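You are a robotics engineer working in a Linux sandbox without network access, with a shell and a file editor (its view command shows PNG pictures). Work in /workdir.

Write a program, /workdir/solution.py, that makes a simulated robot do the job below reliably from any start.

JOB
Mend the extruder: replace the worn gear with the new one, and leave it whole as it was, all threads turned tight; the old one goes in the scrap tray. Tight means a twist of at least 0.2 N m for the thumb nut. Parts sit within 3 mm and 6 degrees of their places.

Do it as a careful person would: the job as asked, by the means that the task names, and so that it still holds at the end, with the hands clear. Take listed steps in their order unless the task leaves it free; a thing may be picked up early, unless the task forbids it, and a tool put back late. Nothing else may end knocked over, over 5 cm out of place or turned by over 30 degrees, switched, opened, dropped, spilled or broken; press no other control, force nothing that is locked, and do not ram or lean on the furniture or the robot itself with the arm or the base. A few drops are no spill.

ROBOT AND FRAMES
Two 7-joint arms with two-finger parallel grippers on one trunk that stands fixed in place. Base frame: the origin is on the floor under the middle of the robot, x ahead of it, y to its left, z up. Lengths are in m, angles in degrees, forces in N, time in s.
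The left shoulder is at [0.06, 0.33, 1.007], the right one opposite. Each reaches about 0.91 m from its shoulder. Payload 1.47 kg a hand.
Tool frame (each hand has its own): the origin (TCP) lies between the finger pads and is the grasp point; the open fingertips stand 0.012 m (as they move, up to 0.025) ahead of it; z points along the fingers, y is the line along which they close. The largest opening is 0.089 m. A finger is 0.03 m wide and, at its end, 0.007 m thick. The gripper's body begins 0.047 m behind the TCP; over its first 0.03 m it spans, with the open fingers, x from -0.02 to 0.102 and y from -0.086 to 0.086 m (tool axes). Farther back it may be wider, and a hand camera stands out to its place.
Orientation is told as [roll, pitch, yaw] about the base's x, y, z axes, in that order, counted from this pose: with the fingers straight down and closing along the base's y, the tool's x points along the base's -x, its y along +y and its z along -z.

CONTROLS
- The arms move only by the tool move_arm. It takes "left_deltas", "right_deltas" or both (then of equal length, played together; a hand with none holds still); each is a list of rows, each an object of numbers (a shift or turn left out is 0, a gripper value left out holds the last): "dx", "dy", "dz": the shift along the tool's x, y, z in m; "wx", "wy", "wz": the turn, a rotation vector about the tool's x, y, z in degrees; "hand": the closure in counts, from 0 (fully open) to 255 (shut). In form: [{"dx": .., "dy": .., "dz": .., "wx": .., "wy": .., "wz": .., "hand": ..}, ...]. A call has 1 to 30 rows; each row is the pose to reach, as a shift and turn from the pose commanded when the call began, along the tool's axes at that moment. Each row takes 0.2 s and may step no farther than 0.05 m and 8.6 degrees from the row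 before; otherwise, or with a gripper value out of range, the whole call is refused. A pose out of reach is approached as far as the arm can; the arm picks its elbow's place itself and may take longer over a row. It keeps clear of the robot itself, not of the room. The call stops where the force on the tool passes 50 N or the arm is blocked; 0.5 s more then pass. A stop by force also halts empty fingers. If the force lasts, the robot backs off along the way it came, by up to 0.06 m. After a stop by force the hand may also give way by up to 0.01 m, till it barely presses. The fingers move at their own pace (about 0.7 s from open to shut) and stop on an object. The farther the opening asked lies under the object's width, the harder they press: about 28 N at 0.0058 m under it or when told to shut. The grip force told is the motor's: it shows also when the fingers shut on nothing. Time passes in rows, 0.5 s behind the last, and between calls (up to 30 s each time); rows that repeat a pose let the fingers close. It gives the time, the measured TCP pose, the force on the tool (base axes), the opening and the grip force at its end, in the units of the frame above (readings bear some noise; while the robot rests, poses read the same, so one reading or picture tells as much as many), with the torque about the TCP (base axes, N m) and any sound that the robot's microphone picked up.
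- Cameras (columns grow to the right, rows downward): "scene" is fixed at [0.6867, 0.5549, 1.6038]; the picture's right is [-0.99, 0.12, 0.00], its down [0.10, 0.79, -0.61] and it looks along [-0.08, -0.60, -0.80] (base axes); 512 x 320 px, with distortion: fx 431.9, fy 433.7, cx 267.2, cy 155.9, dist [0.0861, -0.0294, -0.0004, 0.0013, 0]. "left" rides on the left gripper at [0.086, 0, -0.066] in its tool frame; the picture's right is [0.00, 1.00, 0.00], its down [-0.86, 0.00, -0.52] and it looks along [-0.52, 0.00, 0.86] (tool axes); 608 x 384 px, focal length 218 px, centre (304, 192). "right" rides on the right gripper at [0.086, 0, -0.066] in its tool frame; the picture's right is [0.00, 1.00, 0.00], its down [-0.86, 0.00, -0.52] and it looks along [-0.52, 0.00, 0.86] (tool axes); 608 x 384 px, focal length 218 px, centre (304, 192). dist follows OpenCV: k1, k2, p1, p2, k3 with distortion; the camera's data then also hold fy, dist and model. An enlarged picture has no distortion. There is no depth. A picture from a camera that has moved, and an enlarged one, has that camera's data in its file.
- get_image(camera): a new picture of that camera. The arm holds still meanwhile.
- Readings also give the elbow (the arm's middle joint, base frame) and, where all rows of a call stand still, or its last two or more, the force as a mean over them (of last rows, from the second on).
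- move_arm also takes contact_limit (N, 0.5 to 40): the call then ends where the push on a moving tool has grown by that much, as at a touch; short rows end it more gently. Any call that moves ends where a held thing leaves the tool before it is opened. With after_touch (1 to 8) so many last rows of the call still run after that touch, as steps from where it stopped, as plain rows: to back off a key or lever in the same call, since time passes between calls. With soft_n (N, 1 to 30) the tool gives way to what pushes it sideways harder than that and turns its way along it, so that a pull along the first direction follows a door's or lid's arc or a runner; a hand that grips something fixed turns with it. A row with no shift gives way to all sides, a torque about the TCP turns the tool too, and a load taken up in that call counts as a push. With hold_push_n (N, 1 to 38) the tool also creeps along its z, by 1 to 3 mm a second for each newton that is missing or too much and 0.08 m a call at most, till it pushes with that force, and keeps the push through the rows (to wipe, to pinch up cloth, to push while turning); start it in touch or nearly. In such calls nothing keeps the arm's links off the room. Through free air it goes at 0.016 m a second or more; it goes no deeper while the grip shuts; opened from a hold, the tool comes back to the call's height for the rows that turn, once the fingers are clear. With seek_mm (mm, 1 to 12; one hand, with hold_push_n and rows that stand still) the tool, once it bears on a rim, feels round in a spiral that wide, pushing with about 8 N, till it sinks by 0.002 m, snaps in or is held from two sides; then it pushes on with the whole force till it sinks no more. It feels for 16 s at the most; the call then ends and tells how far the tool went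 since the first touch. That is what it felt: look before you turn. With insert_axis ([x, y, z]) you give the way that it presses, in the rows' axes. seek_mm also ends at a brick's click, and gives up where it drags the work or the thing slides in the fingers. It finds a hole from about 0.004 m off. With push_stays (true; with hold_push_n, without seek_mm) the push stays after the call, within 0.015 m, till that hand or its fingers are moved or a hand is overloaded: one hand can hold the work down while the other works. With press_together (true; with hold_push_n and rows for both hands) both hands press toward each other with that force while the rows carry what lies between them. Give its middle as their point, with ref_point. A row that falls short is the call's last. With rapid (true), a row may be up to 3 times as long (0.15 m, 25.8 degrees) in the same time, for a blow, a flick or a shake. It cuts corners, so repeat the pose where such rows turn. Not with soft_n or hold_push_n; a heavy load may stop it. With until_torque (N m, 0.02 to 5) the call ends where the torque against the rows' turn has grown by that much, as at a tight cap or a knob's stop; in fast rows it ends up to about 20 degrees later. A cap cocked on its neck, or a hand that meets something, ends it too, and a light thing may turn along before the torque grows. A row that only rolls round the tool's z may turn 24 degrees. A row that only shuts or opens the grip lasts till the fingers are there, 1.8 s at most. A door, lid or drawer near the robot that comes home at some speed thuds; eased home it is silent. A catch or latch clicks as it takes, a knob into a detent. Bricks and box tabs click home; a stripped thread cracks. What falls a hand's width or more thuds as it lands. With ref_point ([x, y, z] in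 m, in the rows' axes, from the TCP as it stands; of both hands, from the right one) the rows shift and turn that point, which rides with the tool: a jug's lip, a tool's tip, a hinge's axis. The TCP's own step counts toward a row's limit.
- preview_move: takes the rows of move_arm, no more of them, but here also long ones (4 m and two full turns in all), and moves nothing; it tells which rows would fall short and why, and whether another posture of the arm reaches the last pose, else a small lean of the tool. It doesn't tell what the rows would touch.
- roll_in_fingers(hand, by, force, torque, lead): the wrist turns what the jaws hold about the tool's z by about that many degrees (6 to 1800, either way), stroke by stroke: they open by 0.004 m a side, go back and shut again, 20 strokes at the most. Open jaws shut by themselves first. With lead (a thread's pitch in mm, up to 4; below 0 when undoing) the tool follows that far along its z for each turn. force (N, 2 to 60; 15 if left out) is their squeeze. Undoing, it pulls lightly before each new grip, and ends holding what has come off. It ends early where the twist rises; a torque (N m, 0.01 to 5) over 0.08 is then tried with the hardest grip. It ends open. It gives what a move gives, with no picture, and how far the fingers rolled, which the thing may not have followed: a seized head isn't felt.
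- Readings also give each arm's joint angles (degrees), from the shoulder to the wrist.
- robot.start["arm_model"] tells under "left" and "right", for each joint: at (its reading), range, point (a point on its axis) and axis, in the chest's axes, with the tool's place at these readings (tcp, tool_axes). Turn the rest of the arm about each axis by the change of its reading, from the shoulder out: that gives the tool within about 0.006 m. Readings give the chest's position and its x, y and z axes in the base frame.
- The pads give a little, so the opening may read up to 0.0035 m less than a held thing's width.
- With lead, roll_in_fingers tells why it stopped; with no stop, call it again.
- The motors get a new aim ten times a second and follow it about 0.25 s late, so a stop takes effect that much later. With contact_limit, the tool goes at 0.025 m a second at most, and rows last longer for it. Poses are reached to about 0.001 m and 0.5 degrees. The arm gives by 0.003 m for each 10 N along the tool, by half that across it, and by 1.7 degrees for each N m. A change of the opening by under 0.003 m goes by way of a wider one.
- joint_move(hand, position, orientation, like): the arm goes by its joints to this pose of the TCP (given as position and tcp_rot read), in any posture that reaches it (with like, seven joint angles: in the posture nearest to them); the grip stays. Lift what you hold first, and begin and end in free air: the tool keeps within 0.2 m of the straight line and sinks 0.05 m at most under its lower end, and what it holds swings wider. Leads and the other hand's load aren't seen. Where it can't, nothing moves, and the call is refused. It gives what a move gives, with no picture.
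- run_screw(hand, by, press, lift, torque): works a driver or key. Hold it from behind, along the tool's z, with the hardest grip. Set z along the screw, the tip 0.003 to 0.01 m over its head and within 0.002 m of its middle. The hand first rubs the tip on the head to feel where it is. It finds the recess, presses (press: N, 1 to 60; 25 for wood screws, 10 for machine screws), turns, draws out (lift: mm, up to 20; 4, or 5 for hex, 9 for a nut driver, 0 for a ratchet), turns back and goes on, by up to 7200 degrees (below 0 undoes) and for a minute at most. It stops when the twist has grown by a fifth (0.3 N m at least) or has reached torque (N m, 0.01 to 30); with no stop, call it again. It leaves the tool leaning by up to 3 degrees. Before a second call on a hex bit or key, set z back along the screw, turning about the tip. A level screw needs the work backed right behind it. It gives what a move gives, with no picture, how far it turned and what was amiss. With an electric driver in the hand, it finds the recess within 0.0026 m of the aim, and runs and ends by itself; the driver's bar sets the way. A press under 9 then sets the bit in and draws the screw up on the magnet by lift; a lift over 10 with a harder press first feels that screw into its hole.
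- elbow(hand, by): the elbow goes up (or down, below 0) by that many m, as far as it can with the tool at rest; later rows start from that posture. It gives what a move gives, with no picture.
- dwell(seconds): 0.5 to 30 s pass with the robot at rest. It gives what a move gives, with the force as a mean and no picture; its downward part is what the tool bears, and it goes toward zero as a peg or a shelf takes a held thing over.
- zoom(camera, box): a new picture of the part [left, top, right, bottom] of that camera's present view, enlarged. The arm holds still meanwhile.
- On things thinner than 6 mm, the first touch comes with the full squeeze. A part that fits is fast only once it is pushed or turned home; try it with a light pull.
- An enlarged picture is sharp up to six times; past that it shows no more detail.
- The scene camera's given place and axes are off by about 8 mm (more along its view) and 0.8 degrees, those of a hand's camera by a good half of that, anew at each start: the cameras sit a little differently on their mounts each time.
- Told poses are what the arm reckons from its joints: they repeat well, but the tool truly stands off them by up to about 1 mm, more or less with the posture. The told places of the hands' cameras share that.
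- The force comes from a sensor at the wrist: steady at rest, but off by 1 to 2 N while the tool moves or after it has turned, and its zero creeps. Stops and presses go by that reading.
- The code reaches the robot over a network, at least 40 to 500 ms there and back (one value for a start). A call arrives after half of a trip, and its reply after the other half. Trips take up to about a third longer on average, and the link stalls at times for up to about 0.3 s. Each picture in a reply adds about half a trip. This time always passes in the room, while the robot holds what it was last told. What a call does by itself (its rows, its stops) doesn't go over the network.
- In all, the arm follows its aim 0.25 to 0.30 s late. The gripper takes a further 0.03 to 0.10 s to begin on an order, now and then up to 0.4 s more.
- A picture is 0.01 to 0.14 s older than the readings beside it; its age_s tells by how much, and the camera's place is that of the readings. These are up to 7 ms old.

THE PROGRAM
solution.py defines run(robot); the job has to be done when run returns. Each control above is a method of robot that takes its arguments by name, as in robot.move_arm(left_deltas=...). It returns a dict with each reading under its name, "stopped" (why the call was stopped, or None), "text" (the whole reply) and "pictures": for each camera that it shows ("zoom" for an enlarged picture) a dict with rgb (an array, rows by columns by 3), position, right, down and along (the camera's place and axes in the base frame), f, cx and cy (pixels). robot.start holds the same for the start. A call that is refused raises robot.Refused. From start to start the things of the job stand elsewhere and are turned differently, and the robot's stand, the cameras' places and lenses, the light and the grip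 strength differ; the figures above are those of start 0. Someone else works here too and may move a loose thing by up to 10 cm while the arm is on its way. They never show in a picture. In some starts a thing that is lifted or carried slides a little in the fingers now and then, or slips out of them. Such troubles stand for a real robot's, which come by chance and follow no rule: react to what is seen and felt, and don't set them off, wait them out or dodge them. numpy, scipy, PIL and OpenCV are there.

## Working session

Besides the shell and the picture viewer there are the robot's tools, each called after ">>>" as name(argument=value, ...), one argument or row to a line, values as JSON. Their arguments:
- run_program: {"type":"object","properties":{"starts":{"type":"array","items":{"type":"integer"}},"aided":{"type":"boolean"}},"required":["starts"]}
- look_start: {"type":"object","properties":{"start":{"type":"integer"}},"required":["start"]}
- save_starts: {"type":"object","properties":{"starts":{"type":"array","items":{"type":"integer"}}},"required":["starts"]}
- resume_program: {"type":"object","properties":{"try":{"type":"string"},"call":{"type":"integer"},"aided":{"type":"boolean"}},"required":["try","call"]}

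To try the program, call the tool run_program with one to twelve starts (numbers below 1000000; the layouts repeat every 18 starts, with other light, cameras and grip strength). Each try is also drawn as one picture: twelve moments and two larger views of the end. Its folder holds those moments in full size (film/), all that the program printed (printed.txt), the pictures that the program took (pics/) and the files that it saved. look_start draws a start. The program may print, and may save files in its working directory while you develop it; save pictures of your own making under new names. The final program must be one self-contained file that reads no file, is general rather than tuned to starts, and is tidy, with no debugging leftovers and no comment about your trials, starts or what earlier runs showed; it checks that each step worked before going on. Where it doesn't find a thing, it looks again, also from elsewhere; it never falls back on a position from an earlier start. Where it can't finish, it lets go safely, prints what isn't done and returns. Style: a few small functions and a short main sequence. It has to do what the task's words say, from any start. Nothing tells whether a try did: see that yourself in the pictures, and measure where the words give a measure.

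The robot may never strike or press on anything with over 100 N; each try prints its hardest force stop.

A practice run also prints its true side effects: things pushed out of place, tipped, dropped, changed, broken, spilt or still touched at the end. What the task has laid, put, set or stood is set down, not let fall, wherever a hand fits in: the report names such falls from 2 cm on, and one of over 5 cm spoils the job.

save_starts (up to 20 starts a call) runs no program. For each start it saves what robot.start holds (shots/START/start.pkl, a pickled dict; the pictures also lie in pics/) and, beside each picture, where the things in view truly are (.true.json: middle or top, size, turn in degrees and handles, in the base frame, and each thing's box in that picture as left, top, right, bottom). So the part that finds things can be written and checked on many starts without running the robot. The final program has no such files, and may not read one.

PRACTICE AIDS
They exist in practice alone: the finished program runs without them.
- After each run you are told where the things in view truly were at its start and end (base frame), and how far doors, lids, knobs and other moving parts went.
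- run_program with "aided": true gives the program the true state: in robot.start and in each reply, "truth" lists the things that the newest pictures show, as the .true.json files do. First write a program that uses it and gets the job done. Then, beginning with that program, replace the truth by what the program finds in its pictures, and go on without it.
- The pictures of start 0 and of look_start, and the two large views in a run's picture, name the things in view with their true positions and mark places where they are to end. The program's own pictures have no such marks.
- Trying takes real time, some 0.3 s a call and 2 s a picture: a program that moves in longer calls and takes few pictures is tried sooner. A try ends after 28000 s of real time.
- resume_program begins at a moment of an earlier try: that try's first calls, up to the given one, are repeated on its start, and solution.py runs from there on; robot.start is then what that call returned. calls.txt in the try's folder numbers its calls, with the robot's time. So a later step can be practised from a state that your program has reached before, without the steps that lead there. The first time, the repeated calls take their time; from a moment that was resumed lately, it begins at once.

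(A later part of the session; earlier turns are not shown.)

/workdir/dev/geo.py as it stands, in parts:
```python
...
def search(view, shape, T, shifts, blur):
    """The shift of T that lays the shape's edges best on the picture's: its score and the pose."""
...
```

```bash
cd /workdir; cp solution.py dev/solution_008.py; grep -n "" runs/008_start1/log.txt | sed -e 's/^[0-9]*://' -e 's/stopped in row/row/; s/the force on the tool changed by as much as was asked.*/touch/; s/ bias.*//; s/<run//g' | awk '/lay_aside/{p=1} p' | cut -c1-215 | grep -v "grip<\|roll<regrip" | head -150
```

```text
  #73 t140 lay_aside n2 h  p[600.8  26.7 920.4] r[-0.2, -0.3, -74.1] F[-0.1, 0.0, -0.3] Mz0.0 gap24.0
  #75 t142 travel<set_down<lay_aside n4 h  p[487.5 108.  895.2] r[-0.5, 0.2, -66.7] F[0.0, -0.1, -0.5] Mz0.01 gap24.0
  #76 t149 feel<travel<set_down<lay_aside n24 h {'contact_limit': 8} p[486.8 108.1 823.3] r[-0.5, 0.1, -66.7] F[-0.1, 0.0, -0.2] Mz0.0 gap24.0
  #77 t152 feel<travel<set_down<lay_aside n10 h {'contact_limit': 8} p[486.8 107.8 793.3] r[-0.6, 0.2, -66.7] F[0.1, 0.1, -0.4] Mz0.0 gap24.0
FIT #78 nut sight_held<set_down<lay_aside share 0.96 at [487.6 107.7 769. ] yaw -134.8 lean 0.5 moved [-0.1  0.1 -2.4] intool [-0.6  0.  23.8] true ([0.487, 0.107, 0.77], -134.0, 0) cpu 1.0
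  #79 t155 feel<set_down<lay_aside n5 h {'contact_limit': 3} p[487.1 107.7 778.4] r[-0.6, 0.2, -66.8] F[0.0, -0.1, -0.4] Mz-0.01 gap24.0
  #80 t157 feel<lower<set_down<lay_aside n5 h {'contact_limit': 3} p[487.4 107.8 770.9] r[-0.5, 0.2, -66.7] F[0.0, 0.0, 0.0] Mz0.0 gap24.0 STOP row 5 (left hand): touch
  #82 t159 rise<let_go<set_down n3 h  p[486.2 108.  800.7] r[-0.5, 0.1, -66.7] F[0.1, 0.1, -0.4] Mz0.0 gap39.2
FIT #83 nut sight<set_down<lay_aside share 0.98 at [487.9 107.9 746.5] yaw -133.9 lean 0.0 moved [-0.4  0.2 -0.2] intool [-0.8  1.2 53.4] true ([0.487, 0.108, 0.747], -134.0, 0) cpu 0.8
  #84 t162 travel<hover<approach n3 h  p[486.6 107.4 894.9] r[-0.5, 0.1, -66.8] F[-0.1, 0.0, -0.4] Mz0.0 gap39.2
  #85 t165 travel<hover<approach n9 h65  p[571.2  20.8 894.9] r[0.0, 0.3, -135.1] F[0.5, 0.2, -0.4] Mz-0.01 gap66.4
  #86 t166 feel<travel<hover<approach n4 h {'contact_limit': 8} p[570.8  21.4 885.2] r[0.1, 0.3, -134.9] F[-0.1, 0.0, 0.0] Mz0.0 gap66.4
FIT #87 extruder sight_extruder<sight<hover share 0.81 at [572.4  22.6 799.2] yaw -135.0 lean 0.0 moved [0.2 0.2 0. ] intool [ 0.4 -0.3 85.4] true ([0.572, 0.023, 0.788], -135.0, 0) cpu 0.8
FIT #88 cover sight<hover<approach share 0.74 at [572.4  22.5 825.4] yaw -135.1 lean 0.0 moved [ 0.  -0.1  0.2] intool [ 0.5 -0.2 59.4] true ([0.572, 0.023, 0.826], -135.0, 0) cpu 0.5
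  #89 t171 feel<approach<take<lay_aside n10 h {'contact_limit': 5} p[571.3  22.  857.3] r[0.1, 0.3, -135.4] F[-0.1, -0.2, 0.0] Mz0.0 gap66.4
  #90 t173 feel<approach<take<lay_aside n5 h {'contact_limit': 5} p[571.4  21.9 845.7] r[0.1, 0.3, -135.4] F[0.0, 0.0, 0.0] Mz0.0 gap66.4
  #92 t177 feel<lower<lift<take n7 h {'contact_limit': 5} p[571.3  21.5 863.7] r[0.1, 0.3, -135.4] F[-0.1, 0.0, -0.3] Mz0.0 gap52.0
FIT #93 cover sight_held<lift<take<lay_aside share 0.60 at [572.3  21.8 842.4] yaw -135.6 lean 0.6 moved [-0.2 -0.4 -0.5] intool [-0.5  0.1 20.6] true ([0.572, 0.022, 0.844], -135.0, 0) cpu 0.8
  #94 t179 lay_aside n2 h  p[571.3  21.9 920.4] r[0.1, 0.3, -135.4] F[-0.1, 0.1, -0.4] Mz0.0 gap52.0
  #96 t181 travel<set_down<lay_aside n4 h  p[426.8  36.1 893.8] r[0.7, 1.0, -150.1] F[0.0, 0.1, -0.2] Mz0.0 gap52.0
  #97 t187 feel<travel<set_down<lay_aside n24 h {'contact_limit': 8} p[427.4  36.1 823.6] r[0.7, 0.9, -150.0] F[-0.3, 0.1, -0.4] Mz0.0 gap52.0
  #98 t190 feel<travel<set_down<lay_aside n12 h {'contact_limit': 8} p[427.2  36.1 788.5] r[0.7, 0.9, -150.0] F[0.2, 0.2, -0.2] Mz0.0 gap52.0
FIT #99 cover sight_held<set_down<lay_aside share 0.74 at [428.4  36.4 767.6] yaw -149.9 lean 0.5 moved [0.  0.2 0.2] intool [-0.4 -0.  20.4] true ([0.428, 0.037, 0.769], -150.0, 1) cpu 1.4
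  #100 t194 feel<set_down<lay_aside n6 h {'contact_limit': 3} p[427.3  36.1 772. ] r[0.2, 0.6, -150.1] F[-0.1, 0.0, -0.3] Mz0.0 gap52.0
  #101 t196 feel<lower<set_down<lay_aside n5 h {'contact_limit': 3} p[427.5  36.3 763.9] r[0.3, 0.5, -150.0] F[0.0, 0.0, -0.1] Mz0.0 gap52.0 STOP row 5 (left hand): touch
  #103 t198 rise<let_go<set_down n3 h  p[426.6  36.1 794. ] r[0.3, 0.5, -150.0] F[0.1, 0.1, 0.0] Mz0.0 gap65.9
FIT #104 cover sight<set_down<lay_aside share 0.95 at [429.   36.6 743.1] yaw -149.9 lean 0.0 moved [ 0.5 -0.1  0.1] intool [ 0.1  0.1 50.3] true ([0.428, 0.037, 0.744], -150.0, 0) cpu 1.7
  #105 t202 travel<hover<approach n3 h  p[426.7  36.1 894.4] r[0.3, 1.0, -150.1] F[-0.1, 0.0, -0.2] Mz0.0 gap65.9
  #106 t204 travel<hover<approach n4 h163  p[571.2  20.8 895. ] r[-0.1, 0.4, -155.2] F[0.1, 0.0, 0.0] Mz-0.01 gap32.0
  #107 t206 feel<travel<hover<approach n7 h {'contact_limit': 8} p[570.5  20.6 876.4] r[-0.1, 0.4, -155.1] F[0.0, -0.1, 0.1] Mz0.0 gap32.0
FIT #108 extruder sight_extruder<sight<hover share 0.88 at [572.4  22.5 799.2] yaw -135.1 lean 0.0 moved [ 0.  -0.1  0. ] intool [ 0.8 -1.1 76.5] true ([0.572, 0.023, 0.788], -135.0, 0) cpu 0.7
FIT #109 gear sight<hover<approach share 0.79 at [572.7  22.4 809.5] yaw -135.1 lean 0.0 moved [ 0.3 -0.1  0.2] intool [ 1.  -1.1 66.6] true ([0.572, 0.023, 0.81], -135.0, 0) cpu 0.2
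  #110 t210 feel<approach<take n9 h {'contact_limit': 5} p[571.5  21.8 850.3] r[-0.1, 0.4, -155.1] F[0.1, 0.1, 0.0] Mz0.0 gap32.0
  #111 t212 feel<approach<take n5 h {'contact_limit': 5} p[572.   22.2 836.3] r[-0.1, 0.4, -155.1] F[0.0, 0.0, 0.1] Mz0.0 gap32.0
  #113 t216 feel<lower<lift<take n8 h {'contact_limit': 5} p[571.6  21.7 858.2] r[-0.1, 0.5, -155.1] F[-0.3, 0.0, -0.6] Mz0.0 gap17.6
FIT #114 gear sight_held<lift<take share 0.71 at [572.3  22.  831.3] yaw -135.1 lean 0.1 moved [0.1 0.1 0.2] intool [-0.6  0.  26.3] true ([0.571, 0.022, 0.832], -135.0, 0) cpu 0.7
  #115 t219 travel<overviews<find_tray n4 h  p[571.1  21.6 991. ] r[-0.1, 0.5, -155.1] F[-0.1, 0.0, -0.1] Mz0.0 gap17.6
  #116 t224 travel<overviews<find_tray n24 h  p[571.   21.7 990.1] r[-0.1, -0.3, 16.8] F[-0.8, -0.3, -0.4] Mz0.04 gap17.6
  #117 t225 travel<overviews<find_tray n1 h  p[570.8  21.3 989.7] r[-0.1, -0.3, 9.0] F[-0.8, -0.3, -0.1] Mz0.04 gap17.6
  #119 t228 travel<set_down n5 h  p[497.3 -93.9 894.6] r[0.3, 0.2, -5.4] F[-0.4, 0.0, -0.1] Mz0.04 gap17.6
  #120 t233 feel<travel<set_down n24 h {'contact_limit': 8} p[496.8 -93.5 822.5] r[0.3, 0.3, -5.3] F[-0.3, 0.1, -0.5] Mz0.0 gap17.6
  #121 t235 feel<travel<set_down n6 h {'contact_limit': 8} p[496.4 -93.8 804.8] r[0.3, 0.3, -5.4] F[0.0, 0.0, -0.3] Mz0.0 gap17.6
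FIT #122 gear sight_held<set_down share 0.75 at [497.1 -93.5 773.4] yaw 14.7 lean 0.5 moved [-0.2 -0.  -4. ] intool [-0.5 -0.  30.3] true ([0.497, -0.093, 0.774], 11.0, 1) cpu 1.1
  #123 t238 feel<set_down n5 h {'contact_limit': 3} p[497.2 -94.2 792.1] r[0.3, -0.1, -5.4] F[-0.1, -0.1, -0.4] Mz0.0 gap17.6
  #124 t240 feel<lower<set_down n5 h {'contact_limit': 3} p[497.5 -94.4 784.5] r[0.2, -0.2, -5.4] F[0.3, -0.2, -0.1] Mz0.0 gap17.6 STOP row 5 (left hand): touch
  #126 t243 rise<let_go<set_down n3 h  p[496.7 -93.9 814.1] r[0.2, -0.2, -5.4] F[-0.1, 0.1, -0.3] Mz0.0 gap31.7
FIT #127 gear sight<set_down share 0.81 at [498.5 -94.2 753.3] yaw 14.6 lean 0.0 moved [ 0.  -0.   0.1] intool [-1.2 -0.6 60.3] true ([0.498, -0.094, 0.754], 11.0, 0) cpu 0.4
  #128 t245 travel<hover<approach n3 h  p[497.1 -94.1 894.6] r[0.2, -0.2, -5.4] F[0.3, -0.2, -0.2] Mz-0.01 gap31.7
  #129 t248 travel<hover<approach n7 h163  p[715.1  13.3 897.1] r[-0.2, -10.2, 30.1] F[0.4, -0.1, 0.1] Mz0.0 gap31.7
  #130 t253 feel<travel<hover<approach n24 h {'contact_limit': 8} p[717.5  12.5 825.5] r[-0.2, -10.1, 30.1] F[0.0, -0.3, 0.0] Mz0.01 gap31.7
  #131 t255 feel<travel<hover<approach n3 h {'contact_limit': 8} p[717.1  12.2 817.7] r[-0.2, -10.2, 30.1] F[-0.1, 0.2, 0.1] Mz0.0 gap31.7
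FIT #132 gear sight<hover<approach share 0.81 at [721.2  14.3 749.1] yaw 0.0 lean 0.0 moved [-0.4 -0.  -0.1] intool [ 7.5  0.1 67.1] true ([0.721, 0.015, 0.75], 121.0, 0) cpu 0.3
  #133 t258 feel<approach<take<line_up n9 h {'contact_limit': 5} p[717.1  12.8 790. ] r[-0.2, -10.2, 30.1] F[-0.1, 0.1, 0.1] Mz0.0 gap31.7
  #134 t260 feel<approach<take<line_up n5 h {'contact_limit': 5} p[717.4  13.  775.9] r[-0.1, -10.1, 30.1] F[0.1, 0.0, -0.1] Mz0.0 gap31.7
  #136 t264 feel<lower<lift<take n8 h {'contact_limit': 5} p[717.2  12.6 798.1] r[-0.2, -10.2, 30.1] F[0.0, 0.2, -0.3] Mz0.0 gap17.9
FIT #137 gear sight_held<lift<take<line_up share 0.70 at [720.6  14.3 771. ] yaw 0.0 lean 0.1 moved [-0.1 -0.1 -0.2] intool [ 1.1 -0.  26.3] true ([0.72, 0.015, 0.772], 121.0, 0) cpu 0.8
  #138 t267 lay_aside<line_up<fit n4 h  p[709.2  16.1 920.4] r[-0.2, -10.1, 30.1] F[0.0, -0.1, -0.1] Mz0.0 gap17.9
  #140 t269 travel<set_down<lay_aside n5 h  p[556.2 137.2 894.3] r[-0.2, -10.2, 30.1] F[0.0, 0.1, -0.5] Mz0.0 gap17.9
  #141 t275 feel<travel<set_down<lay_aside n24 h {'contact_limit': 8} p[557.1 137.9 824.6] r[-0.2, -10.2, 30.1] F[-0.1, 0.0, -0.4] Mz0.0 gap17.9
  #142 t277 feel<travel<set_down<lay_aside n8 h {'contact_limit': 8} p[556.9 138.  801.4] r[-0.2, -10.2, 30.1] F[0.1, 0.0, -0.6] Mz0.0 gap17.9
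FIT #143 gear sight_held<set_down<lay_aside<line_up share 0.70 at [560.4 139.4 774.2] yaw 0.0 lean 0.1 moved [ 0.   0.  -0.1] intool [ 1.1 -0.  26.3] true ([0.56, 0.14, 0.775], 121.0, 0) cpu 0.6
  #144 t280 feel<set_down<lay_aside<line_up n6 h {'contact_limit': 3} p[556.1 137.9 784. ] r[-0.2, -10.2, 30.1] F[0.0, 0.0, -0.5] Mz0.0 gap17.9
  #145 t282 feel<lower<set_down<lay_aside n5 h {'contact_limit': 3} p[557.  137.8 776. ] r[-0.2, -10.2, 30.1] F[0.0, 0.1, 0.0] Mz0.0 gap17.9 STOP row 5 (left hand): touch
  #147 t285 rise<let_go<set_down n3 h  p[556.9 137.9 806. ] r[-0.2, -10.2, 30.1] F[0.0, 0.0, -0.1] Mz0.0 gap32.0
FIT #148 gear sight<set_down<lay_aside share 0.78 at [560.6 139.6 748.9] yaw -0.0 lean 0.0 moved [0.1 0.4 0.1] intool [ 6.2 -0.1 55.9] true ([0.56, 0.14, 0.75], 121.0, 0) cpu 0.4
  #149 t287 travel<hover<approach n3 h  p[556.3 138.4 895.3] r[-0.2, -10.2, 30.1] F[-0.4, 0.1, 0.0] Mz-0.02 gap32.0
  #150 t288 travel<hover<approach n2 h163  p[560.  140.  895.1] r[0.2, -0.1, 30.0] F[0.0, 0.1, 0.0] Mz0.0 gap32.0
  #151 t294 feel<travel<hover<approach n24 h {'contact_limit': 8} p[560.1 140.4 825.3] r[0.2, -0.1, 30.1] F[0.2, 0.1, -0.1] Mz-0.01 gap32.0
  #152 t296 feel<travel<hover<approach n3 h {'contact_limit': 8} p[559.9 140.2 815.8] r[0.2, -0.1, 30.1] F[-0.1, 0.0, 0.0] Mz0.01 gap32.0
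FIT #153 gear sight<hover<approach share 0.79 at [560.6 139.5 749. ] yaw -0.0 lean 0.0 moved [-0.  -0.1  0.1] intool [ 0.2 -0.7 66.1] true ([0.56, 0.14, 0.75], 121.0, 0) cpu 0.2
  #154 t299 feel<approach<take<line_up n9 h {'contact_limit': 5} p[560.1 140.1 790.7] r[0.2, -0.1, 30.1] F[-0.2, 0.1, 0.1] Mz0.0 gap32.0
  #155 t301 feel<approach<take<line_up n5 h {'contact_limit': 5} p[560.  140.4 776. ] r[0.2, -0.1, 30.0] F[0.0, 0.0, 0.1] Mz0.0 gap32.0
  #157 t305 feel<lower<lift<take n8 h {'contact_limit': 5} p[560.1 139.7 798.4] r[0.2, -0.1, 30.1] F[0.0, 0.0, -0.5] Mz0.0 gap17.9
FIT #158 gear sight_held<lift<take<line_up share 0.73 at [560.2 139.6 771.8] yaw -0.1 lean 0.6 moved [-0.  -0.1  0.3] intool [ 0.5 -0.1 26.2] true ([0.56, 0.14, 0.772], 121.0, 0) cpu 0.8
  #159 t307 travel<line_up<fit n3 h  p[559.7 139.9 895.3] r[0.2, -0.1, 30.1] F[-0.3, -0.2, -0.4] Mz-0.01 gap17.9
  #160 t309 travel<line_up<fit n3 h  p[572.8  22.8 895.1] r[0.8, -0.4, 25.1] F[0.0, -0.1, -0.5] Mz0.0 gap17.9
  #161 t311 feel<travel<line_up<fit n8 h {'contact_limit': 8} p[572.   22.2 871.6] r[0.7, -0.3, 25.1] F[0.1, 0.0, -0.4] Mz0.0 gap17.9
FIT #162 extruder sight_extruder<line_up<fit share 0.85 at [572.   22.2 799.2] yaw -135.1 lean 0.0 moved [-0.4 -0.2  0. ] intool [ 0.5 -0.8 71.7] true ([0.572, 0.023, 0.788], -135.0, 0) cpu 0.7
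FIT #163 gear sight_held<line_up<fit share 0.74 at [571.9  22.3 844.9] yaw -5.0 lean 0.2 moved [ 0.1  0.  -0.1] intool [ 0.4 -0.1 26.3] true ([0.572, 0.023, 0.846], 116.0, 0) cpu 1.4
  #164 t316 feel<line_up<fit n5 h {'contact_limit': 5} p[572.5  22.8 858.1] r[0.7, -0.3, 25.1] F[0.0, -0.1, -0.5] Mz0.0 gap17.9
FIT #165 extruder sight_extruder<line_up<fit share 0.84 at [572.2  22.3 799.2] yaw -135.1 lean 0.0 moved [0.2 0.  0. ] intool [ 1.1 -1.  58.3] true ([0.572, 0.023, 0.788], -135.0, 0) cpu 1.3
FIT #166 gear sight_held<line_up<fit share 0.73 at [572.6  22.9 831.6] yaw -4.9 lean 0.2 moved [-0.  -0.   0.1] intool [ 0.5 -0.1 26.2] true ([0.572, 0.023, 0.832], 116.0, 0) cpu 0.9
  #167 t320 feel<line_up<fit n1 h {'contact_limit': 5} p[572.1  21.8 858.3] r[0.7, -0.3, 25.1] F[0.1, -0.1, -0.4] Mz0.0 gap17.9
FIT #168 extruder sight_extruder<line_up<fit share 0.85 at [572.1  22.5 799.2] yaw -135.1 lean 0.0 moved [-0.1  0.3  0. ] intool [ 0.4 -0.1 58.5] true ([0.572, 0.023, 0.788], -135.0, 0) cpu 0.6
FIT #169 gear sight_held<line_up<fit share 0.73 at [572.1  22.1 831.6] yaw -4.9 lean 0.2 moved [ 0.  0. -0.] intool [ 0.4 -0.1 26.3] true ([0.572, 0.022, 0.832], 116.0, 0) cpu 1.5
  #170 t326 feel<lower<fit n9 h {'contact_limit': 6} p[572.5  22.1 836.1] r[0.7, -0.3, 25.1] F[0.0, -0.1, 0.1] Mz0.01 gap17.9 STOP row 9 (left hand): touch
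FIT #171 gear sight_held<fit share 0.69 at [572.4  22.2 809.1] yaw -5.0 lean 0.2 moved [-0.  -0.   0.1] intool [ 0.4 -0.1 26.2] true ([0.572, 0.023, 0.81], 116.0, 0) cpu 0.8
  #173 t330 rise<let_go<fit n3 h  p[572.1  22.  866.5] r[0.7, -0.4, 25.1] F[-0.1, 0.0, 0.0] Mz0.0 gap32.0
FIT #174 extruder sight_extruder<check_seated<fit share 0.88 at [572.   22.  799.2] yaw -135.1 lean 0.0 moved [-0.  -0.5  0. ] intool [ 0.8 -0.4 66.3] true ([0.572, 0.023, 0.788], -135.0, 0) cpu 0.7
FIT #175 extruder sight_extruder<sight<check_seated share 0.87 at [572.1  22.1 799.2] yaw -135.1 lean 0.0 moved [0.  0.1 0. ] intool [ 0.7 -0.4 66.1] true ([0.572, 0.023, 0.788], -135.0, 0) cpu 0.7
FIT #176 gear sight<check_seated<fit share 0.77 at [572.3  22.  809.2] yaw -5.0 lean 0.0 moved [-0.1  0.3  0.1] intool [ 0.4 -0.5 56.1] true ([0.572, 0.023, 0.81], 116.0, 0) cpu 0.3
  #177 t333 travel<hover<approach n1 h  p[572.4  22.6 894. ] r[0.7, -0.3, 25.1] F[0.0, 0.1, -0.1] Mz0.01 gap32.0
  #178 t335 travel<hover<approach n4 h65  p[428.7  36.9 895.6] r[0.1, -0.2, 30.0] F[0.2, -0.3, 0.2] Mz0.01 gap65.9
  #179 t341 feel<travel<hover<approach n24 h {'contact_limit': 8} p[429.   36.7 823.9] r[0.2, -0.2, 30.0] F[0.0, -0.1, 0.1] Mz0.0 gap65.9
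  #180 t343 feel<travel<hover<approach n7 h {'contact_limit': 8} p[428.8  36.8 803.2] r[0.2, -0.2, 30.0] F[0.1, 0.0, 0.1] Mz0.0 gap65.9
FIT #181 cover sight<hover<approach share 0.95 at [429.1  36.5 742.9] yaw -149.9 lean 0.0 moved [ 0.1 -0.1 -0.2] intool [ 0.9 -0.3 59.5] true ([0.428, 0.037, 0.744], -150.0, 0) cpu 0.9
  #182 t347 feel<approach<take<line_up n10 h {'contact_limit': 5} p[428.9  36.5 775.3] r[0.2, -0.2, 30.0] F[-0.1, -0.1, 0.0] Mz0.0 gap65.9
  #183 t349 feel<approach<take<line_up n5 h {'contact_limit': 5} p[428.4  36.5 763.6] r[0.2, -0.2, 30.0] F[0.2, 0.2, 0.0] Mz0.0 gap65.9
  #185 t353 feel<lower<lift<take n7 h {'contact_limit': 5} p[428.4  36.5 781.1] r[0.2, -0.2, 30.0] F[-0.1, -0.3, -0.1] Mz-0.01 gap52.0
FIT #186 cover sight_held<lift<take<line_up share 0.79 at [429.   36.6 760. ] yaw -150.0 lean 0.5 moved [ 0.6  0.3 -0.5] intool [-0.3 -0.  20.4] true ([0.428, 0.037, 0.761], -150.0, 0) cpu 1.1
  #187 t356 travel<line_up<fit n3 h  p[428.9  37.3 895.3] r[0.1, 0.0, 30.0] F[0.0, -0.6, 0.0] Mz0.0 gap52.0
  #188 t358 travel<line_up<fit n4 h  p[571.8  22.2 894.4] r[0.4, 0.2, 44.9] F[0.2, 0.0, -0.5] Mz-0.01 gap52.0
  #189 t360 feel<travel<line_up<fit n6 h {'contact_limit': 8} p[571.4  22.3 878.2] r[0.4, 0.2, 44.9] F[0.1, 0.0, -0.1] Mz0.01 gap52.0
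FIT #190 extruder sight_extruder<line_up<fit share 0.88 at [572.1  22.2 799.2] yaw -135.2 lean 0.0 moved [0.1 0.1 0. ] intool [-0.4 -0.7 78.6] true ([0.572, 0.023, 0.788], -135.0, 0) cpu 0.8
FIT #191 cover sight_held<line_up<fit share 0.61 at [572.   22.3 857.4] yaw -135.1 lean 0.3 moved [-0.1 -0.1 -0.2] intool [-0.1 -0.  20.6] true ([0.571, 0.023, 0.859], -135.0, 1) cpu 1.2
  #192 t364 feel<line_up<fit n5 h {'contact_limit': 5} p[572.1  21.7 864.5] r[0.4, 0.2, 44.9] F[0.1, 0.1, -0.3] Mz0.0 gap52.0
FIT #193 extruder sight_extruder<line_up<fit share 0.88 at [572.1  22.  799.2] yaw -135.1 lean 0.0 moved [-0.1 -0.2  0. ] intool [-0.3  0.3 64.4] true ([0.572, 0.023, 0.788], -135.0, 0) cpu 1.4
FIT #194 cover sight_held<line_up<fit share 0.60 at [572.6  21.9 842.7] yaw -135.2 lean 0.3 moved [ 0.2  0.2 -0.2] intool [-0.4  0.  20.9] true ([0.572, 0.022, 0.844], -135.0, 1) cpu 0.7
  #195 t369 feel<lower<fit n7 h {'contact_limit': 6} p[572.1  21.9 846.2] r[0.2, 0.0, 44.8] F[-2.2, 1.3, 3.8] Mz-0.03 gap52.0
FIT #196 cover sight_held<fit share 0.66 at [572.5  21.9 824.9] yaw -135.2 lean 0.4 moved [-0.2 -0.3  0.3] intool [-0.1 -0.1 20.5] true ([0.572, 0.022, 0.826], -135.0, 0) cpu 0.8
  #198 t373 rise<let_go<fit n3 h  p[572.   22.5 873.4] r[-0.1, 0.4, 44.7] F[-0.1, 0.1, -0.2] Mz0.0 gap65.9
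FIT #199 extruder sight_extruder<check_seated<fit share 0.91 at [572.2  22.1 799.2] yaw -135.2 lean 0.0 moved [0.2 0.1 0. ] intool [-0.4  0.4 74.4] true ([0.572, 0.023, 0.788], -135.0, 0) cpu 0.7
FIT #200 extruder sight_extruder<sight<check_seated share 0.88 at [572.2  22.2 799.2] yaw -135.2 lean 0.0 moved [0.  0.1 0. ] intool [-0.6  0.4 74.3] true ([0.572, 0.023, 0.788], -135.0, 0) cpu 0.9
FIT #201 cover sight<check_seated<fit share 0.79 at [572.6  21.9 825.1] yaw -135.3 lean 0.0 moved [-0.1 -0.2  0.2] intool [-0.5 -0.1 48.5] true ([0.572, 0.022, 0.826], -135.0, 0) cpu 1.0
  #202 t378 travel<hover<approach n1 h  p[572.1  22.6 894.2] r[0.0, 0.4, 44.7] F[0.0, 0.1, 0.0] Mz0.0 gap65.9
  #203 t380 travel<hover<approach n4 h142  p[487.4 108.3 894.5] r[-0.1, 0.2, 45.8] F[0.0, 0.0, -0.1] Mz0.0 gap38.7
  #204 t386 feel<travel<hover<approach n24 h {'contact_limit': 8} p[487.9 107.9 822.7] r[0.0, 0.2, 45.9] F[0.2, 0.4, 0.0] Mz0.01 gap38.7
  #205 t387 feel<travel<hover<approach n5 h {'contact_limit': 8} p[487.5 107.9 808. ] r[0.0, 0.2, 45.9] F[-0.1, 0.1, -0.1] Mz0.0 gap38.7
FIT #206 nut sight<hover<approach share 0.96 at [487.9 107.5 746.1] yaw -134.8 lean 0.0 moved [ 0.  -0.4 -0.4] intool [-0.  -0.1 61.1] true ([0.487, 0.108, 0.747], -134.0, 0) cpu 0.6
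  #207 t391 feel<approach<take<line_up n9 h {'contact_limit': 5} p[487.4 107.9 783.9] r[0.0, 0.2, 45.4] F[0.0, 0.0, -0.2] Mz-0.01 gap38.7
  #208 t393 feel<approach<take<line_up n6 h {'contact_limit': 5} p[487.4 108.3 767.7] r[0.0, 0.2, 45.4] F[-0.1, 0.0, 0.1] Mz0.01 gap38.7
  #210 t396 feel<lower<lift<take n4 h {'contact_limit': 5} p[487.9 108.  778.1] r[0.0, 0.2, 45.4] F[0.2, 0.0, -0.3] Mz0.0 gap25.9
FIT #211 nut sight_held<lift<take<line_up share 0.89 at [488.2 107.6 756.5] yaw -134.4 lean 0.2 moved [-0.  -0.   0.1] intool [ 0.  -0.  20.8] true ([0.488, 0.108, 0.757], -134.0, 0) cpu 1.1
  #212 t399 travel<line_up<start_nut n3 h  p[487.5 108.3 894.8] r[0.0, 0.2, 45.3] F[-0.4, 0.1, -0.6] Mz0.0 gap25.9
  #213 t402 travel<line_up<start_nut n15 h  p[600.8  27.4 894. ] r[-0.1, 0.1, 164.4] F[0.5, 0.3, -0.8] Mz-0.03 gap25.9
  #214 t404 feel<travel<line_up<start_nut n5 h {'contact_limit': 8} p[600.9  27.1 881.4] r[0.0, 0.1, 164.8] F[0.0, -0.2, -0.4] Mz0.0 gap25.9
FIT #215 extruder sight_extruder<line_up<start_nut share 0.78 at [572.3  22.2 799.2] yaw -135.3 lean 0.0 moved [0.1 0.  0. ] intool [-27.4  12.4  81.3] true ([0.572, 0.023, 0.788], -135.0, 0) cpu 0.9
FIT #216 nut sight_held<line_up<start_nut share 0.90 at [602.1  27.  860. ] yaw -15.5 lean 0.2 moved [ 0.1 -0.   0.1] intool [ 0.1  0.  20.8] true ([0.601, 0.027, 0.861], -15.0, 0) cpu 1.4
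  #217 t409 feel<line_up<start_nut n5 h {'contact_limit': 5} p[599.3  27.  867.2] r[0.0, 0.1, 164.8] F[0.0, -0.1, -0.4] Mz0.0 gap25.9
FIT #218 extruder sight_extruder<line_up<start_nut share 0.75 at [572.4  22.4 799.2] yaw -135.2 lean 0.0 moved [0.1 0.2 0. ] intool [-26.2  12.1  67.4] true ([0.572, 0.023, 0.788], -135.0, 0) cpu 1.0
FIT #219 nut sight_held<line_up<start_nut share 0.85 at [601.   27.2 846. ] yaw -15.0 lean 0.2 moved [-0.  0. -0.] intool [ 0.1  0.  20.8] true ([0.6, 0.027, 0.847], -15.0, 0) cpu 1.1
  #220 t413 feel<lower<start_nut n5 h {'contact_limit': 3} p[600.1  27.3 863. ] r[0.0, 0.1, 164.8] F[0.7, -0.1, 0.4] Mz0.02 gap25.9 STOP row 4 (left hand): touch
  #221 t414 rise<start_nut n1 h  p[600.1  27.3 863. ] r[0.0, 0.2, 164.8] F[-0.4, 0.3, 2.4] Mz0.03 gap25.9
  #222 t419 start_nut<<module> n21 h  p[600.9  27.1 862.4] r[-0.2, -0.2, 7.3] F[1.8, -0.9, 2.4] Mz0.06 gap25.9
  #223 t420 rise<start_nut n1 h  p[600.8  27.1 862.4] r[-0.2, -0.2, 7.3] F[2.6, -1.3, 0.8] Mz0.05 gap25.9
  #224 t422 on_thread<start_nut n7 h {'contact_limit': 3} p[600.9  27.1 862.4] r[-0.1, -0.1, 7.4] F[1.0, 0.1, 0.6] Mz-0.03 gap25.9 STOP row 5 (left hand): touch
  #225 t423 on_thread<start_nut n1 h  p[600.9  27.1 862.4] r[-0.1, 0.0, 7.5] F[2.8, -0.9, -0.9] Mz0.0 gap25.9
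FIT #228 nut sight<regrip_nut<tighten_nut share 1.00 at [601.4  27.9 841.3] yaw -171.6 lean 0.0 moved [-1.   0.5  0.1] intool [ 0.1  1.2 20.5] true ([0.601, 0.028, 0.842], -172.0, 0) cpu 0.6
  #229 t430 regrip_nut<tighten_nut n1 h  p[599.9  28.2 862.6] r[0.0, -0.2, -74.2] F[0.5, 0.4, -0.4] Mz-0.02 gap39.7
  #231 t435 roll<turn_nut<tighten_nut n14 h {'until_torque': 0.2} p[599.8  27.1 862.3] r[-0.1, 0.1, 15.9] F[-0.4, -1.6, 0.2] Mz0.0 gap25.6
FIT #234 nut sight<regrip_nut<tighten_nut share 1.00 at [601.2  27.9 840.5] yaw -81.7 lean 0.0 moved [-0.2  0.  -0.1] intool [-0.4  0.1 21.1] true ([0.601, 0.028, 0.841], -82.0, 0) cpu 0.9
  #235 t442 regrip_nut<tighten_nut n1 h  p[600.4  27.7 862.1] r[-0.1, -0.1, -74.1] F[0.0, 0.0, 0.0] Mz0.0 gap39.7
  #237 t448 roll<turn_nut<tighten_nut n14 h {'until_torque': 0.2} p[600.2  27.2 861.6] r[-0.1, -0.1, 15.8] F[-0.3, -0.7, 0.1] Mz0.03 gap25.6
FIT #240 nut sight<regrip_nut<tighten_nut share 1.00 at [601.1  27.7 839.5] yaw 7.9 lean 0.0 moved [-0.1 -0.2 -0.2] intool [-0.6  0.5 21.1] true ([0.601, 0.028, 0.84], 8.0, 0) cpu 0.7
  #241 t455 regrip_nut<tighten_nut n1 h  p[600.   27.6 861.5] r[-0.2, -0.2, -74.1] F[-0.1, -0.1, -0.1] Mz-0.01 gap39.7
  #243 t460 roll<turn_nut<tighten_nut n14 h {'until_torque': 0.2} p[600.4  27.2 860.7] r[-0.1, -0.1, 15.7] F[-0.5, 0.6, 0.2] Mz0.04 gap25.6
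FIT #246 nut sight<regrip_nut<tighten_nut share 1.00 at [601.6  27.6 839.1] yaw 97.7 lean 0.0 moved [ 0.5 -0.1  0.3] intool [ 0.2  0.9 20.7] true ([0.601, 0.028, 0.84], 97.0, 0) cpu 1.2
  #247 t467 regrip_nut<tighten_nut n1 h  p[601.1  27.4 860.2] r[0.0, -0.3, -74.1] F[0.1, 0.0, 0.1] Mz0.0 gap39.7
  #249 t472 roll<turn_nut<tighten_nut n14 h {'until_torque': 0.2} p[600.7  27.  860.3] r[0.0, 0.1, 15.8] F[-0.6, -0.1, 0.1] Mz0.05 gap25.6
FIT #252 nut sight<regrip_nut<tighten_nut share 1.00 at [601.2  27.8 838.3] yaw -172.8 lean 0.0 moved [-0.3  0.1 -0.1] intool [ 0.4 -0.  21.7] true ([0.601, 0.028, 0.839], -173.0, 0) cpu 0.6
```

```bash
cd /workdir; cat > lg.sh <<'E'
#!/bin/bash
sed -e 's/stopped in row/row/; s/the force on the tool changed by as much as was asked.*/touch/; s/ bias.*//; s/<run//g; s/(left hand)//; s/(right hand)//; s/contact_limit/cl/' runs/$1/log.txt
E
chmod +x lg.sh; for s in 1 0 5 2; do echo == $s; ./lg.sh 008_start$s | grep "turn_nut<tighten\|FIT.*tighten" | tail -12 | cut -c1-250 | sed 's/roll<turn_nut<tighten_nut//; s/moved.*true//' ; done; for s in 1 0 5 2; do ./lg.sh 008_start$s | grep "sight_held" | awk '{for(i=1;i<=NF;i++) if($i=="moved") s=$0; print $3,$2}' >/dev/null; done
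```

```text
== 1
  #269 t516  n10 h {'until_torque': 0.32} p[601.2  27.6 857.6] r[-0.1, -0.1, 45.9] F[-2.5, 1.7, 4.2] Mz0.03 gap25.6
  #270 t519  n10 h {'until_torque': 0.32} p[601.3  27.4 857.5] r[-0.1, -0.1, 16.0] F[-2.2, 1.5, 4.7] Mz0.03 gap25.6
FIT #274 nut sight<regrip_nut<tighten_nut share 1.00 at [601.6  27.9 836.6] yaw 5.9 lean 0.0  ([0.601, 0.028, 0.837], 6.0, 0) cpu 0.7
  #278 t533  n10 h {'until_torque': 0.32} p[601.   27.2 857.9] r[-0.1, -0.2, -103.9] F[-2.6, 1.3, 6.4] Mz0.02 gap25.6
  #279 t535  n10 h {'until_torque': 0.32} p[601.1  27.1 857.8] r[0.0, -0.2, -134.0] F[-3.1, 1.6, 6.5] Mz0.02 gap25.6
  #280 t538  n10 h {'until_torque': 0.32} p[601.1  27.  857.7] r[0.0, -0.1, -164.1] F[-3.8, 1.7, 6.5] Mz0.01 gap25.6
  #281 t541  n10 h {'until_torque': 0.32} p[601.1  26.9 857.6] r[0.0, 0.0, 165.8] F[-3.1, 1.4, 6.6] Mz0.04 gap25.6
  #282 t544  n10 h {'until_torque': 0.32} p[601.   27.  856.8] r[0.2, 0.2, 136.3] F[-1.8, 0.6, 4.7] Mz0.23 gap25.6
  #283 t547  n10 h {'until_torque': 0.32} p[600.8  26.8 855.6] r[-0.1, 0.3, 106.3] F[0.3, -1.0, 2.6] Mz0.23 gap24.0
  #284 t550  n10 h {'until_torque': 0.32} p[600.7  26.8 855.4] r[0.1, 0.3, 91.1] F[-0.3, 0.0, 1.4] Mz0.18 gap24.3 STOP row 6 : the torque grew by the amount asked; the commanded pose is now the measured one
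FIT #287 extruder sight_extruder<check_seated<tighten_nut share 0.85 at [572.4  22.1 799.2] yaw -135.1 lean 0.0  ([0.572, 0.023, 0.788], -135.0, 0) cpu 0.8
FIT #288 nut sight<check_seated<tighten_nut share 1.00 at [601.5  26.9 836.1] yaw 176.5 lean 0.0  ([0.601, 0.028, 0.837], -153.0, 0) cpu 0.8
== 0
  #243 t454  n10 h {'until_torque': 0.32} p[706.6  63.4 858.3] r[0.0, 0.0, 112.7] F[-1.0, 2.5, 4.6] Mz0.02 gap24.1
  #244 t457  n10 h {'until_torque': 0.32} p[706.8  63.3 858.2] r[0.0, -0.2, 82.9] F[-1.5, 2.1, 5.2] Mz0.0 gap24.1
  #245 t460  n10 h {'until_torque': 0.32} p[707.1  63.2 858.1] r[0.2, -0.1, 52.7] F[-1.5, 1.5, 4.6] Mz0.01 gap24.1
  #246 t462  n10 h {'until_torque': 0.32} p[707.1  63.1 858. ] r[0.1, -0.2, 22.8] F[-1.7, 1.6, 5.0] Mz0.01 gap24.1
FIT #250 nut sight<regrip_nut<tighten_nut share 0.98 at [707.3  63.1 836.5] yaw 0.6 lean 0.0  ([0.707, 0.063, 0.837], 1.0, 0) cpu 0.8
  #254 t476  n10 h {'until_torque': 0.32} p[706.7  62.6 858.6] r[0.0, 0.0, -97.3] F[-0.8, 0.8, 5.5] Mz0.04 gap24.1
  #255 t478  n10 h {'until_torque': 0.32} p[706.5  62.6 858.6] r[0.0, 0.2, -127.3] F[-1.5, 1.3, 5.3] Mz0.04 gap24.1
  #256 t481  n10 h {'until_torque': 0.32} p[706.5  62.8 858.4] r[0.0, 0.0, -157.0] F[-1.8, 1.2, 5.6] Mz0.19 gap24.1
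  #257 t484  n10 h {'until_torque': 0.32} p[707.2  62.8 856.9] r[0.0, 0.0, 173.0] F[0.9, 0.1, 3.3] Mz0.15 gap26.1
  #258 t487  n10 h {'until_torque': 0.32} p[707.6  62.3 855.2] r[0.0, 0.0, 143.5] F[-0.1, 1.1, 3.3] Mz0.45 gap24.4
FIT #261 extruder sight_extruder<check_seated<tighten_nut share 0.82 at [677.7  58.3 799.3] yaw -134.7 lean 0.0  ([0.678, 0.058, 0.788], -135.0, 0) cpu 0.6
FIT #262 nut sight<check_seated<tighten_nut share 0.99 at [707.5  62.9 836.6] yaw -131.6 lean 0.0  ([0.707, 0.063, 0.837], -101.0, 0) cpu 0.6
== 5
  #263 t581  n10 h {'until_torque': 0.32} p[670.9 -42.5 858. ] r[-0.3, -0.1, -79.3] F[-3.3, -1.7, 4.4] Mz0.02 gap24.0
  #264 t584  n10 h {'until_torque': 0.32} p[671.3 -42.7 857.9] r[-0.3, -0.2, -109.2] F[-2.8, -1.8, 4.5] Mz0.02 gap24.0
  #265 t587  n10 h {'until_torque': 0.32} p[671.5 -42.9 857.8] r[-0.2, 0.0, -139.2] F[-0.2, -1.1, 4.3] Mz0.03 gap24.0
  #266 t590  n10 h {'until_torque': 0.32} p[671.5 -43.1 857.7] r[-0.1, 0.2, -169.2] F[-0.1, -0.5, 4.5] Mz0.01 gap24.0
  #267 t593  n10 h {'until_torque': 0.32} p[671.6 -43.4 857.6] r[0.0, 0.0, 160.6] F[-1.3, -1.0, 5.2] Mz0.02 gap24.0
  #268 t596  n10 h {'until_torque': 0.32} p[671.4 -43.6 857.5] r[0.0, 0.1, 130.6] F[0.4, -0.6, 4.9] Mz0.02 gap24.0
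  #269 t599  n10 h {'until_torque': 0.32} p[671.3 -43.6 857.4] r[0.0, 0.1, 100.9] F[-0.3, -1.9, 5.7] Mz0.02 gap24.0
  #270 t602  n10 h {'until_torque': 0.32} p[671.2 -43.6 857.4] r[0.0, 0.1, 71.0] F[-3.1, -2.1, 6.8] Mz0.12 gap24.0
FIT #274 nut sight<regrip_nut<tighten_nut share 1.00 at [670.  -43.1 836.5] yaw -131.2 lean 0.0  ([0.671, -0.043, 0.837], -131.0, 0) cpu 0.7
  #278 t618  n10 h {'until_torque': 0.32} p[671.2 -43.1 856.9] r[-0.2, -0.1, -31.8] F[-1.0, -0.2, 0.4] Mz-0.19 gap24.0 STOP row 5 : the torque grew by the amount asked; the commanded pose is now the measured one
FIT #281 extruder sight_extruder<check_seated<tighten_nut share 0.82 at [640.6 -47.6 799.8] yaw -135.1 lean 0.0  ([0.642, -0.048, 0.788], -135.0, 0) cpu 0.9
FIT #282 nut sight<check_seated<tighten_nut share 0.94 at [670.  -42.9 836.3] yaw -144.1 lean 0.0  ([0.671, -0.043, 0.837], -144.0, 0) cpu 1.2
== 2
  #254 t509  n14 h {'until_torque': 0.2} p[636.5  65.6 857.7] r[0.1, -0.2, 20.6] F[0.7, 1.5, 0.1] Mz-0.02 gap24.1
FIT #257 nut sight<regrip_nut<tighten_nut share 0.97 at [635.5  65.6 836.7] yaw -91.0 lean 0.0  ([0.636, 0.064, 0.838], -91.0, 0) cpu 0.8
  #260 t522  n14 h {'until_torque': 0.2} p[636.7  65.8 856.9] r[-0.1, -0.3, 20.4] F[0.6, 1.8, -0.3] Mz-0.03 gap24.1
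FIT #263 nut sight<regrip_nut<tighten_nut share 0.98 at [635.5  65.5 836.2] yaw -1.1 lean 0.0  ([0.636, 0.064, 0.837], -2.0, 0) cpu 0.7
  #267 t535  n10 h {'until_torque': 0.32} p[636.2  64.8 857.9] r[0.3, 0.0, -99.4] F[-2.7, 0.7, 6.9] Mz0.03 gap24.1
  #268 t538  n10 h {'until_torque': 0.32} p[636.   64.9 857.8] r[0.2, 0.1, -129.2] F[-2.9, 0.9, 6.7] Mz0.03 gap24.1
  #269 t541  n10 h {'until_torque': 0.32} p[635.9  65.2 857.6] r[0.1, 0.0, -159.4] F[-5.5, 1.7, 7.1] Mz0.03 gap24.1
  #270 t544  n10 h {'until_torque': 0.32} p[635.9  65.3 857.5] r[0.1, 0.1, 170.7] F[-4.7, 2.3, 7.1] Mz0.03 gap24.1
  #271 t547  n10 h {'until_torque': 0.32} p[636.1  65.5 857.4] r[0.2, -0.1, 140.9] F[-6.0, 2.2, 7.4] Mz0.12 gap24.1
  #272 t550  n10 h {'until_torque': 0.32} p[636.3  65.4 857.1] r[0.2, 0.1, 124.2] F[0.6, 0.4, 0.7] Mz-0.1 gap24.1 STOP row 7 : the torque grew by the amount asked; the commanded pose is now the measured one
FIT #275 extruder sight_extruder<check_seated<tighten_nut share 0.83 at [606.9  59.8 798.4] yaw -134.2 lean 0.0  ([0.607, 0.059, 0.788], -134.0, 0) cpu 0.8
FIT #276 nut sight<check_seated<tighten_nut share 0.99 at [635.9  65.3 835.5] yaw -166.9 lean 0.0  ([0.636, 0.064, 0.837], -167.0, 0) cpu 0.6
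```

```bash
cd /workdir; nproc; for s in 1 0 5 2; do echo == $s; ./lg.sh 008_start$s | grep "FIT.*sight_held" | python3 -c "
import sys,re
for l in sys.stdin:
    m=re.search(r'#(\d+) (\w+) (\S+) share (\S+).*lean (\S+) moved \[(.*?)\] intool \[(.*?)\]',l)
    mv=[float(x) for x in m[6].split()]
    if max(map(abs,mv))>0.9 or float(m[4])<0.6 or float(m[5])>1.5: print(m.groups())
"; ./lg.sh 008_start$s | grep FIT | python3 -c "
import sys,re,collections
d=collections.defaultdict(list)
for l in sys.stdin:
    m=re.search(r'#(\d+) (\w+) (\S+) share (\S+)',l); d[m[2],m[3].split('<')[0]].append(float(m[4]))
print({k:(min(v),max(v)) for k,v in d.items()})"; done; ls -la --time-style=full-iso runs/008_start*/log.txt
```

```text
2
== 1
('72', 'nut', 'sight_held<lift<undo_nut', '0.97', '0.7', ' 0.4 -1.4 -0.4', '-0.7  0.  21.5')
('78', 'nut', 'sight_held<set_down<lay_aside', '0.96', '0.5', '-0.1  0.1 -2.4', '-0.6  0.  23.8')
('122', 'gear', 'sight_held<set_down', '0.75', '0.5', '-0.2 -0.  -4. ', '-0.5 -0.  30.3')
{('fingers', 'calibrate'): (0.92, 0.92), ('extruder', 'find_extruder'): (0.78, 0.78), ('gear', 'find'): (0.84, 0.84), ('nut', 'sight'): (0.96, 1.0), ('nut', 'sight_held'): (0.85, 0.97), ('extruder', 'sight_extruder'): (0.75, 0.91), ('cover', 'sight'): (0.74, 0.95), ('cover', 'sight_held'): (0.6, 0.79), ('gear', 'sight'): (0.77, 0.81), ('gear', 'sight_held'): (0.69, 0.75)}
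== 0
('121', 'gear', 'sight_held<set_down', '0.79', '0.7', '-0.2 -0.2 -3.8', ' 0.9  0.  29.3')
('169', 'cover', 'sight_held<line_up<fit', '0.67', '2.2', ' 0.2  0.2 -0.1', '-0.4  0.1 20.6')
('171', 'cover', 'sight_held<fit', '0.57', '2.0', '-0.3 -1.1  1.3', ' 0.6 -0.4 19.3')
{('fingers', 'calibrate'): (0.96, 0.96), ('extruder', 'find_extruder'): (0.76, 0.76), ('gear', 'find'): (0.89, 0.89), ('nut', 'sight'): (0.95, 1.0), ('nut', 'sight_held'): (0.9, 0.96), ('extruder', 'sight_extruder'): (0.82, 0.95), ('cover', 'sight'): (0.75, 0.96), ('cover', 'sight_held'): (0.57, 0.82), ('gear', 'sight'): (0.75, 0.85), ('gear', 'sight_held'): (0.69, 0.79)}
== 5
('192', 'cover', 'sight_held<fit', '0.54', '0.7', ' 0.5 -0.1  0.4', '-0.3  0.3 19.1')
{('fingers', 'calibrate'): (0.89, 0.89), ('extruder', 'find_extruder'): (0.76, 0.76), ('gear', 'find'): (0.73, 0.73), ('nut', 'sight'): (0.92, 1.0), ('nut', 'sight_held'): (0.92, 0.96), ('extruder', 'sight_extruder'): (0.81, 0.9), ('cover', 'sight'): (0.74, 0.8), ('cover', 'sight_held'): (0.54, 0.78), ('gear', 'sight'): (0.73, 0.83), ('gear', 'sight_held'): (0.67, 0.75)}
== 2
('75', 'nut', 'sight_held<lift<undo_nut', '0.96', '0.5', '-0.5  1.4  0.2', ' 0.5  0.  20.6')
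('195', 'cover', 'sight_held<fit', '0.61', '1.0', '-0.4 -1.   1.1', ' 0.5 -0.4 18.8')
{('fingers', 'calibrate'): (0.88, 0.88), ('extruder', 'find_extruder'): (0.74, 0.74), ('gear', 'find'): (0.78, 0.78), ('nut', 'sight'): (0.95, 1.0), ('nut', 'sight_held'): (0.91, 0.96), ('extruder', 'sight_extruder'): (0.8, 0.9), ('cover', 'sight'): (0.69, 0.95), ('cover', 'sight_held'): (0.61, 0.79), ('gear', 'sight'): (0.74, 0.79), ('gear', 'sight_held'): (0.67, 0.76)}
-rw-r--r-- 1 agent agent 37950 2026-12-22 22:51:45.206259942 +0000 runs/008_start0/log.txt
-rw-r--r-- 1 agent agent 42098 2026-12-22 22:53:30.099777215 +0000 runs/008_start1/log.txt
-rw-r--r-- 1 agent agent 40369 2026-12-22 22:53:07.903500572 +0000 runs/008_start2/log.txt
-rw-r--r-- 1 agent agent 41432 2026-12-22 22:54:42.619590604 +0000 runs/008_start5/log.txt
```

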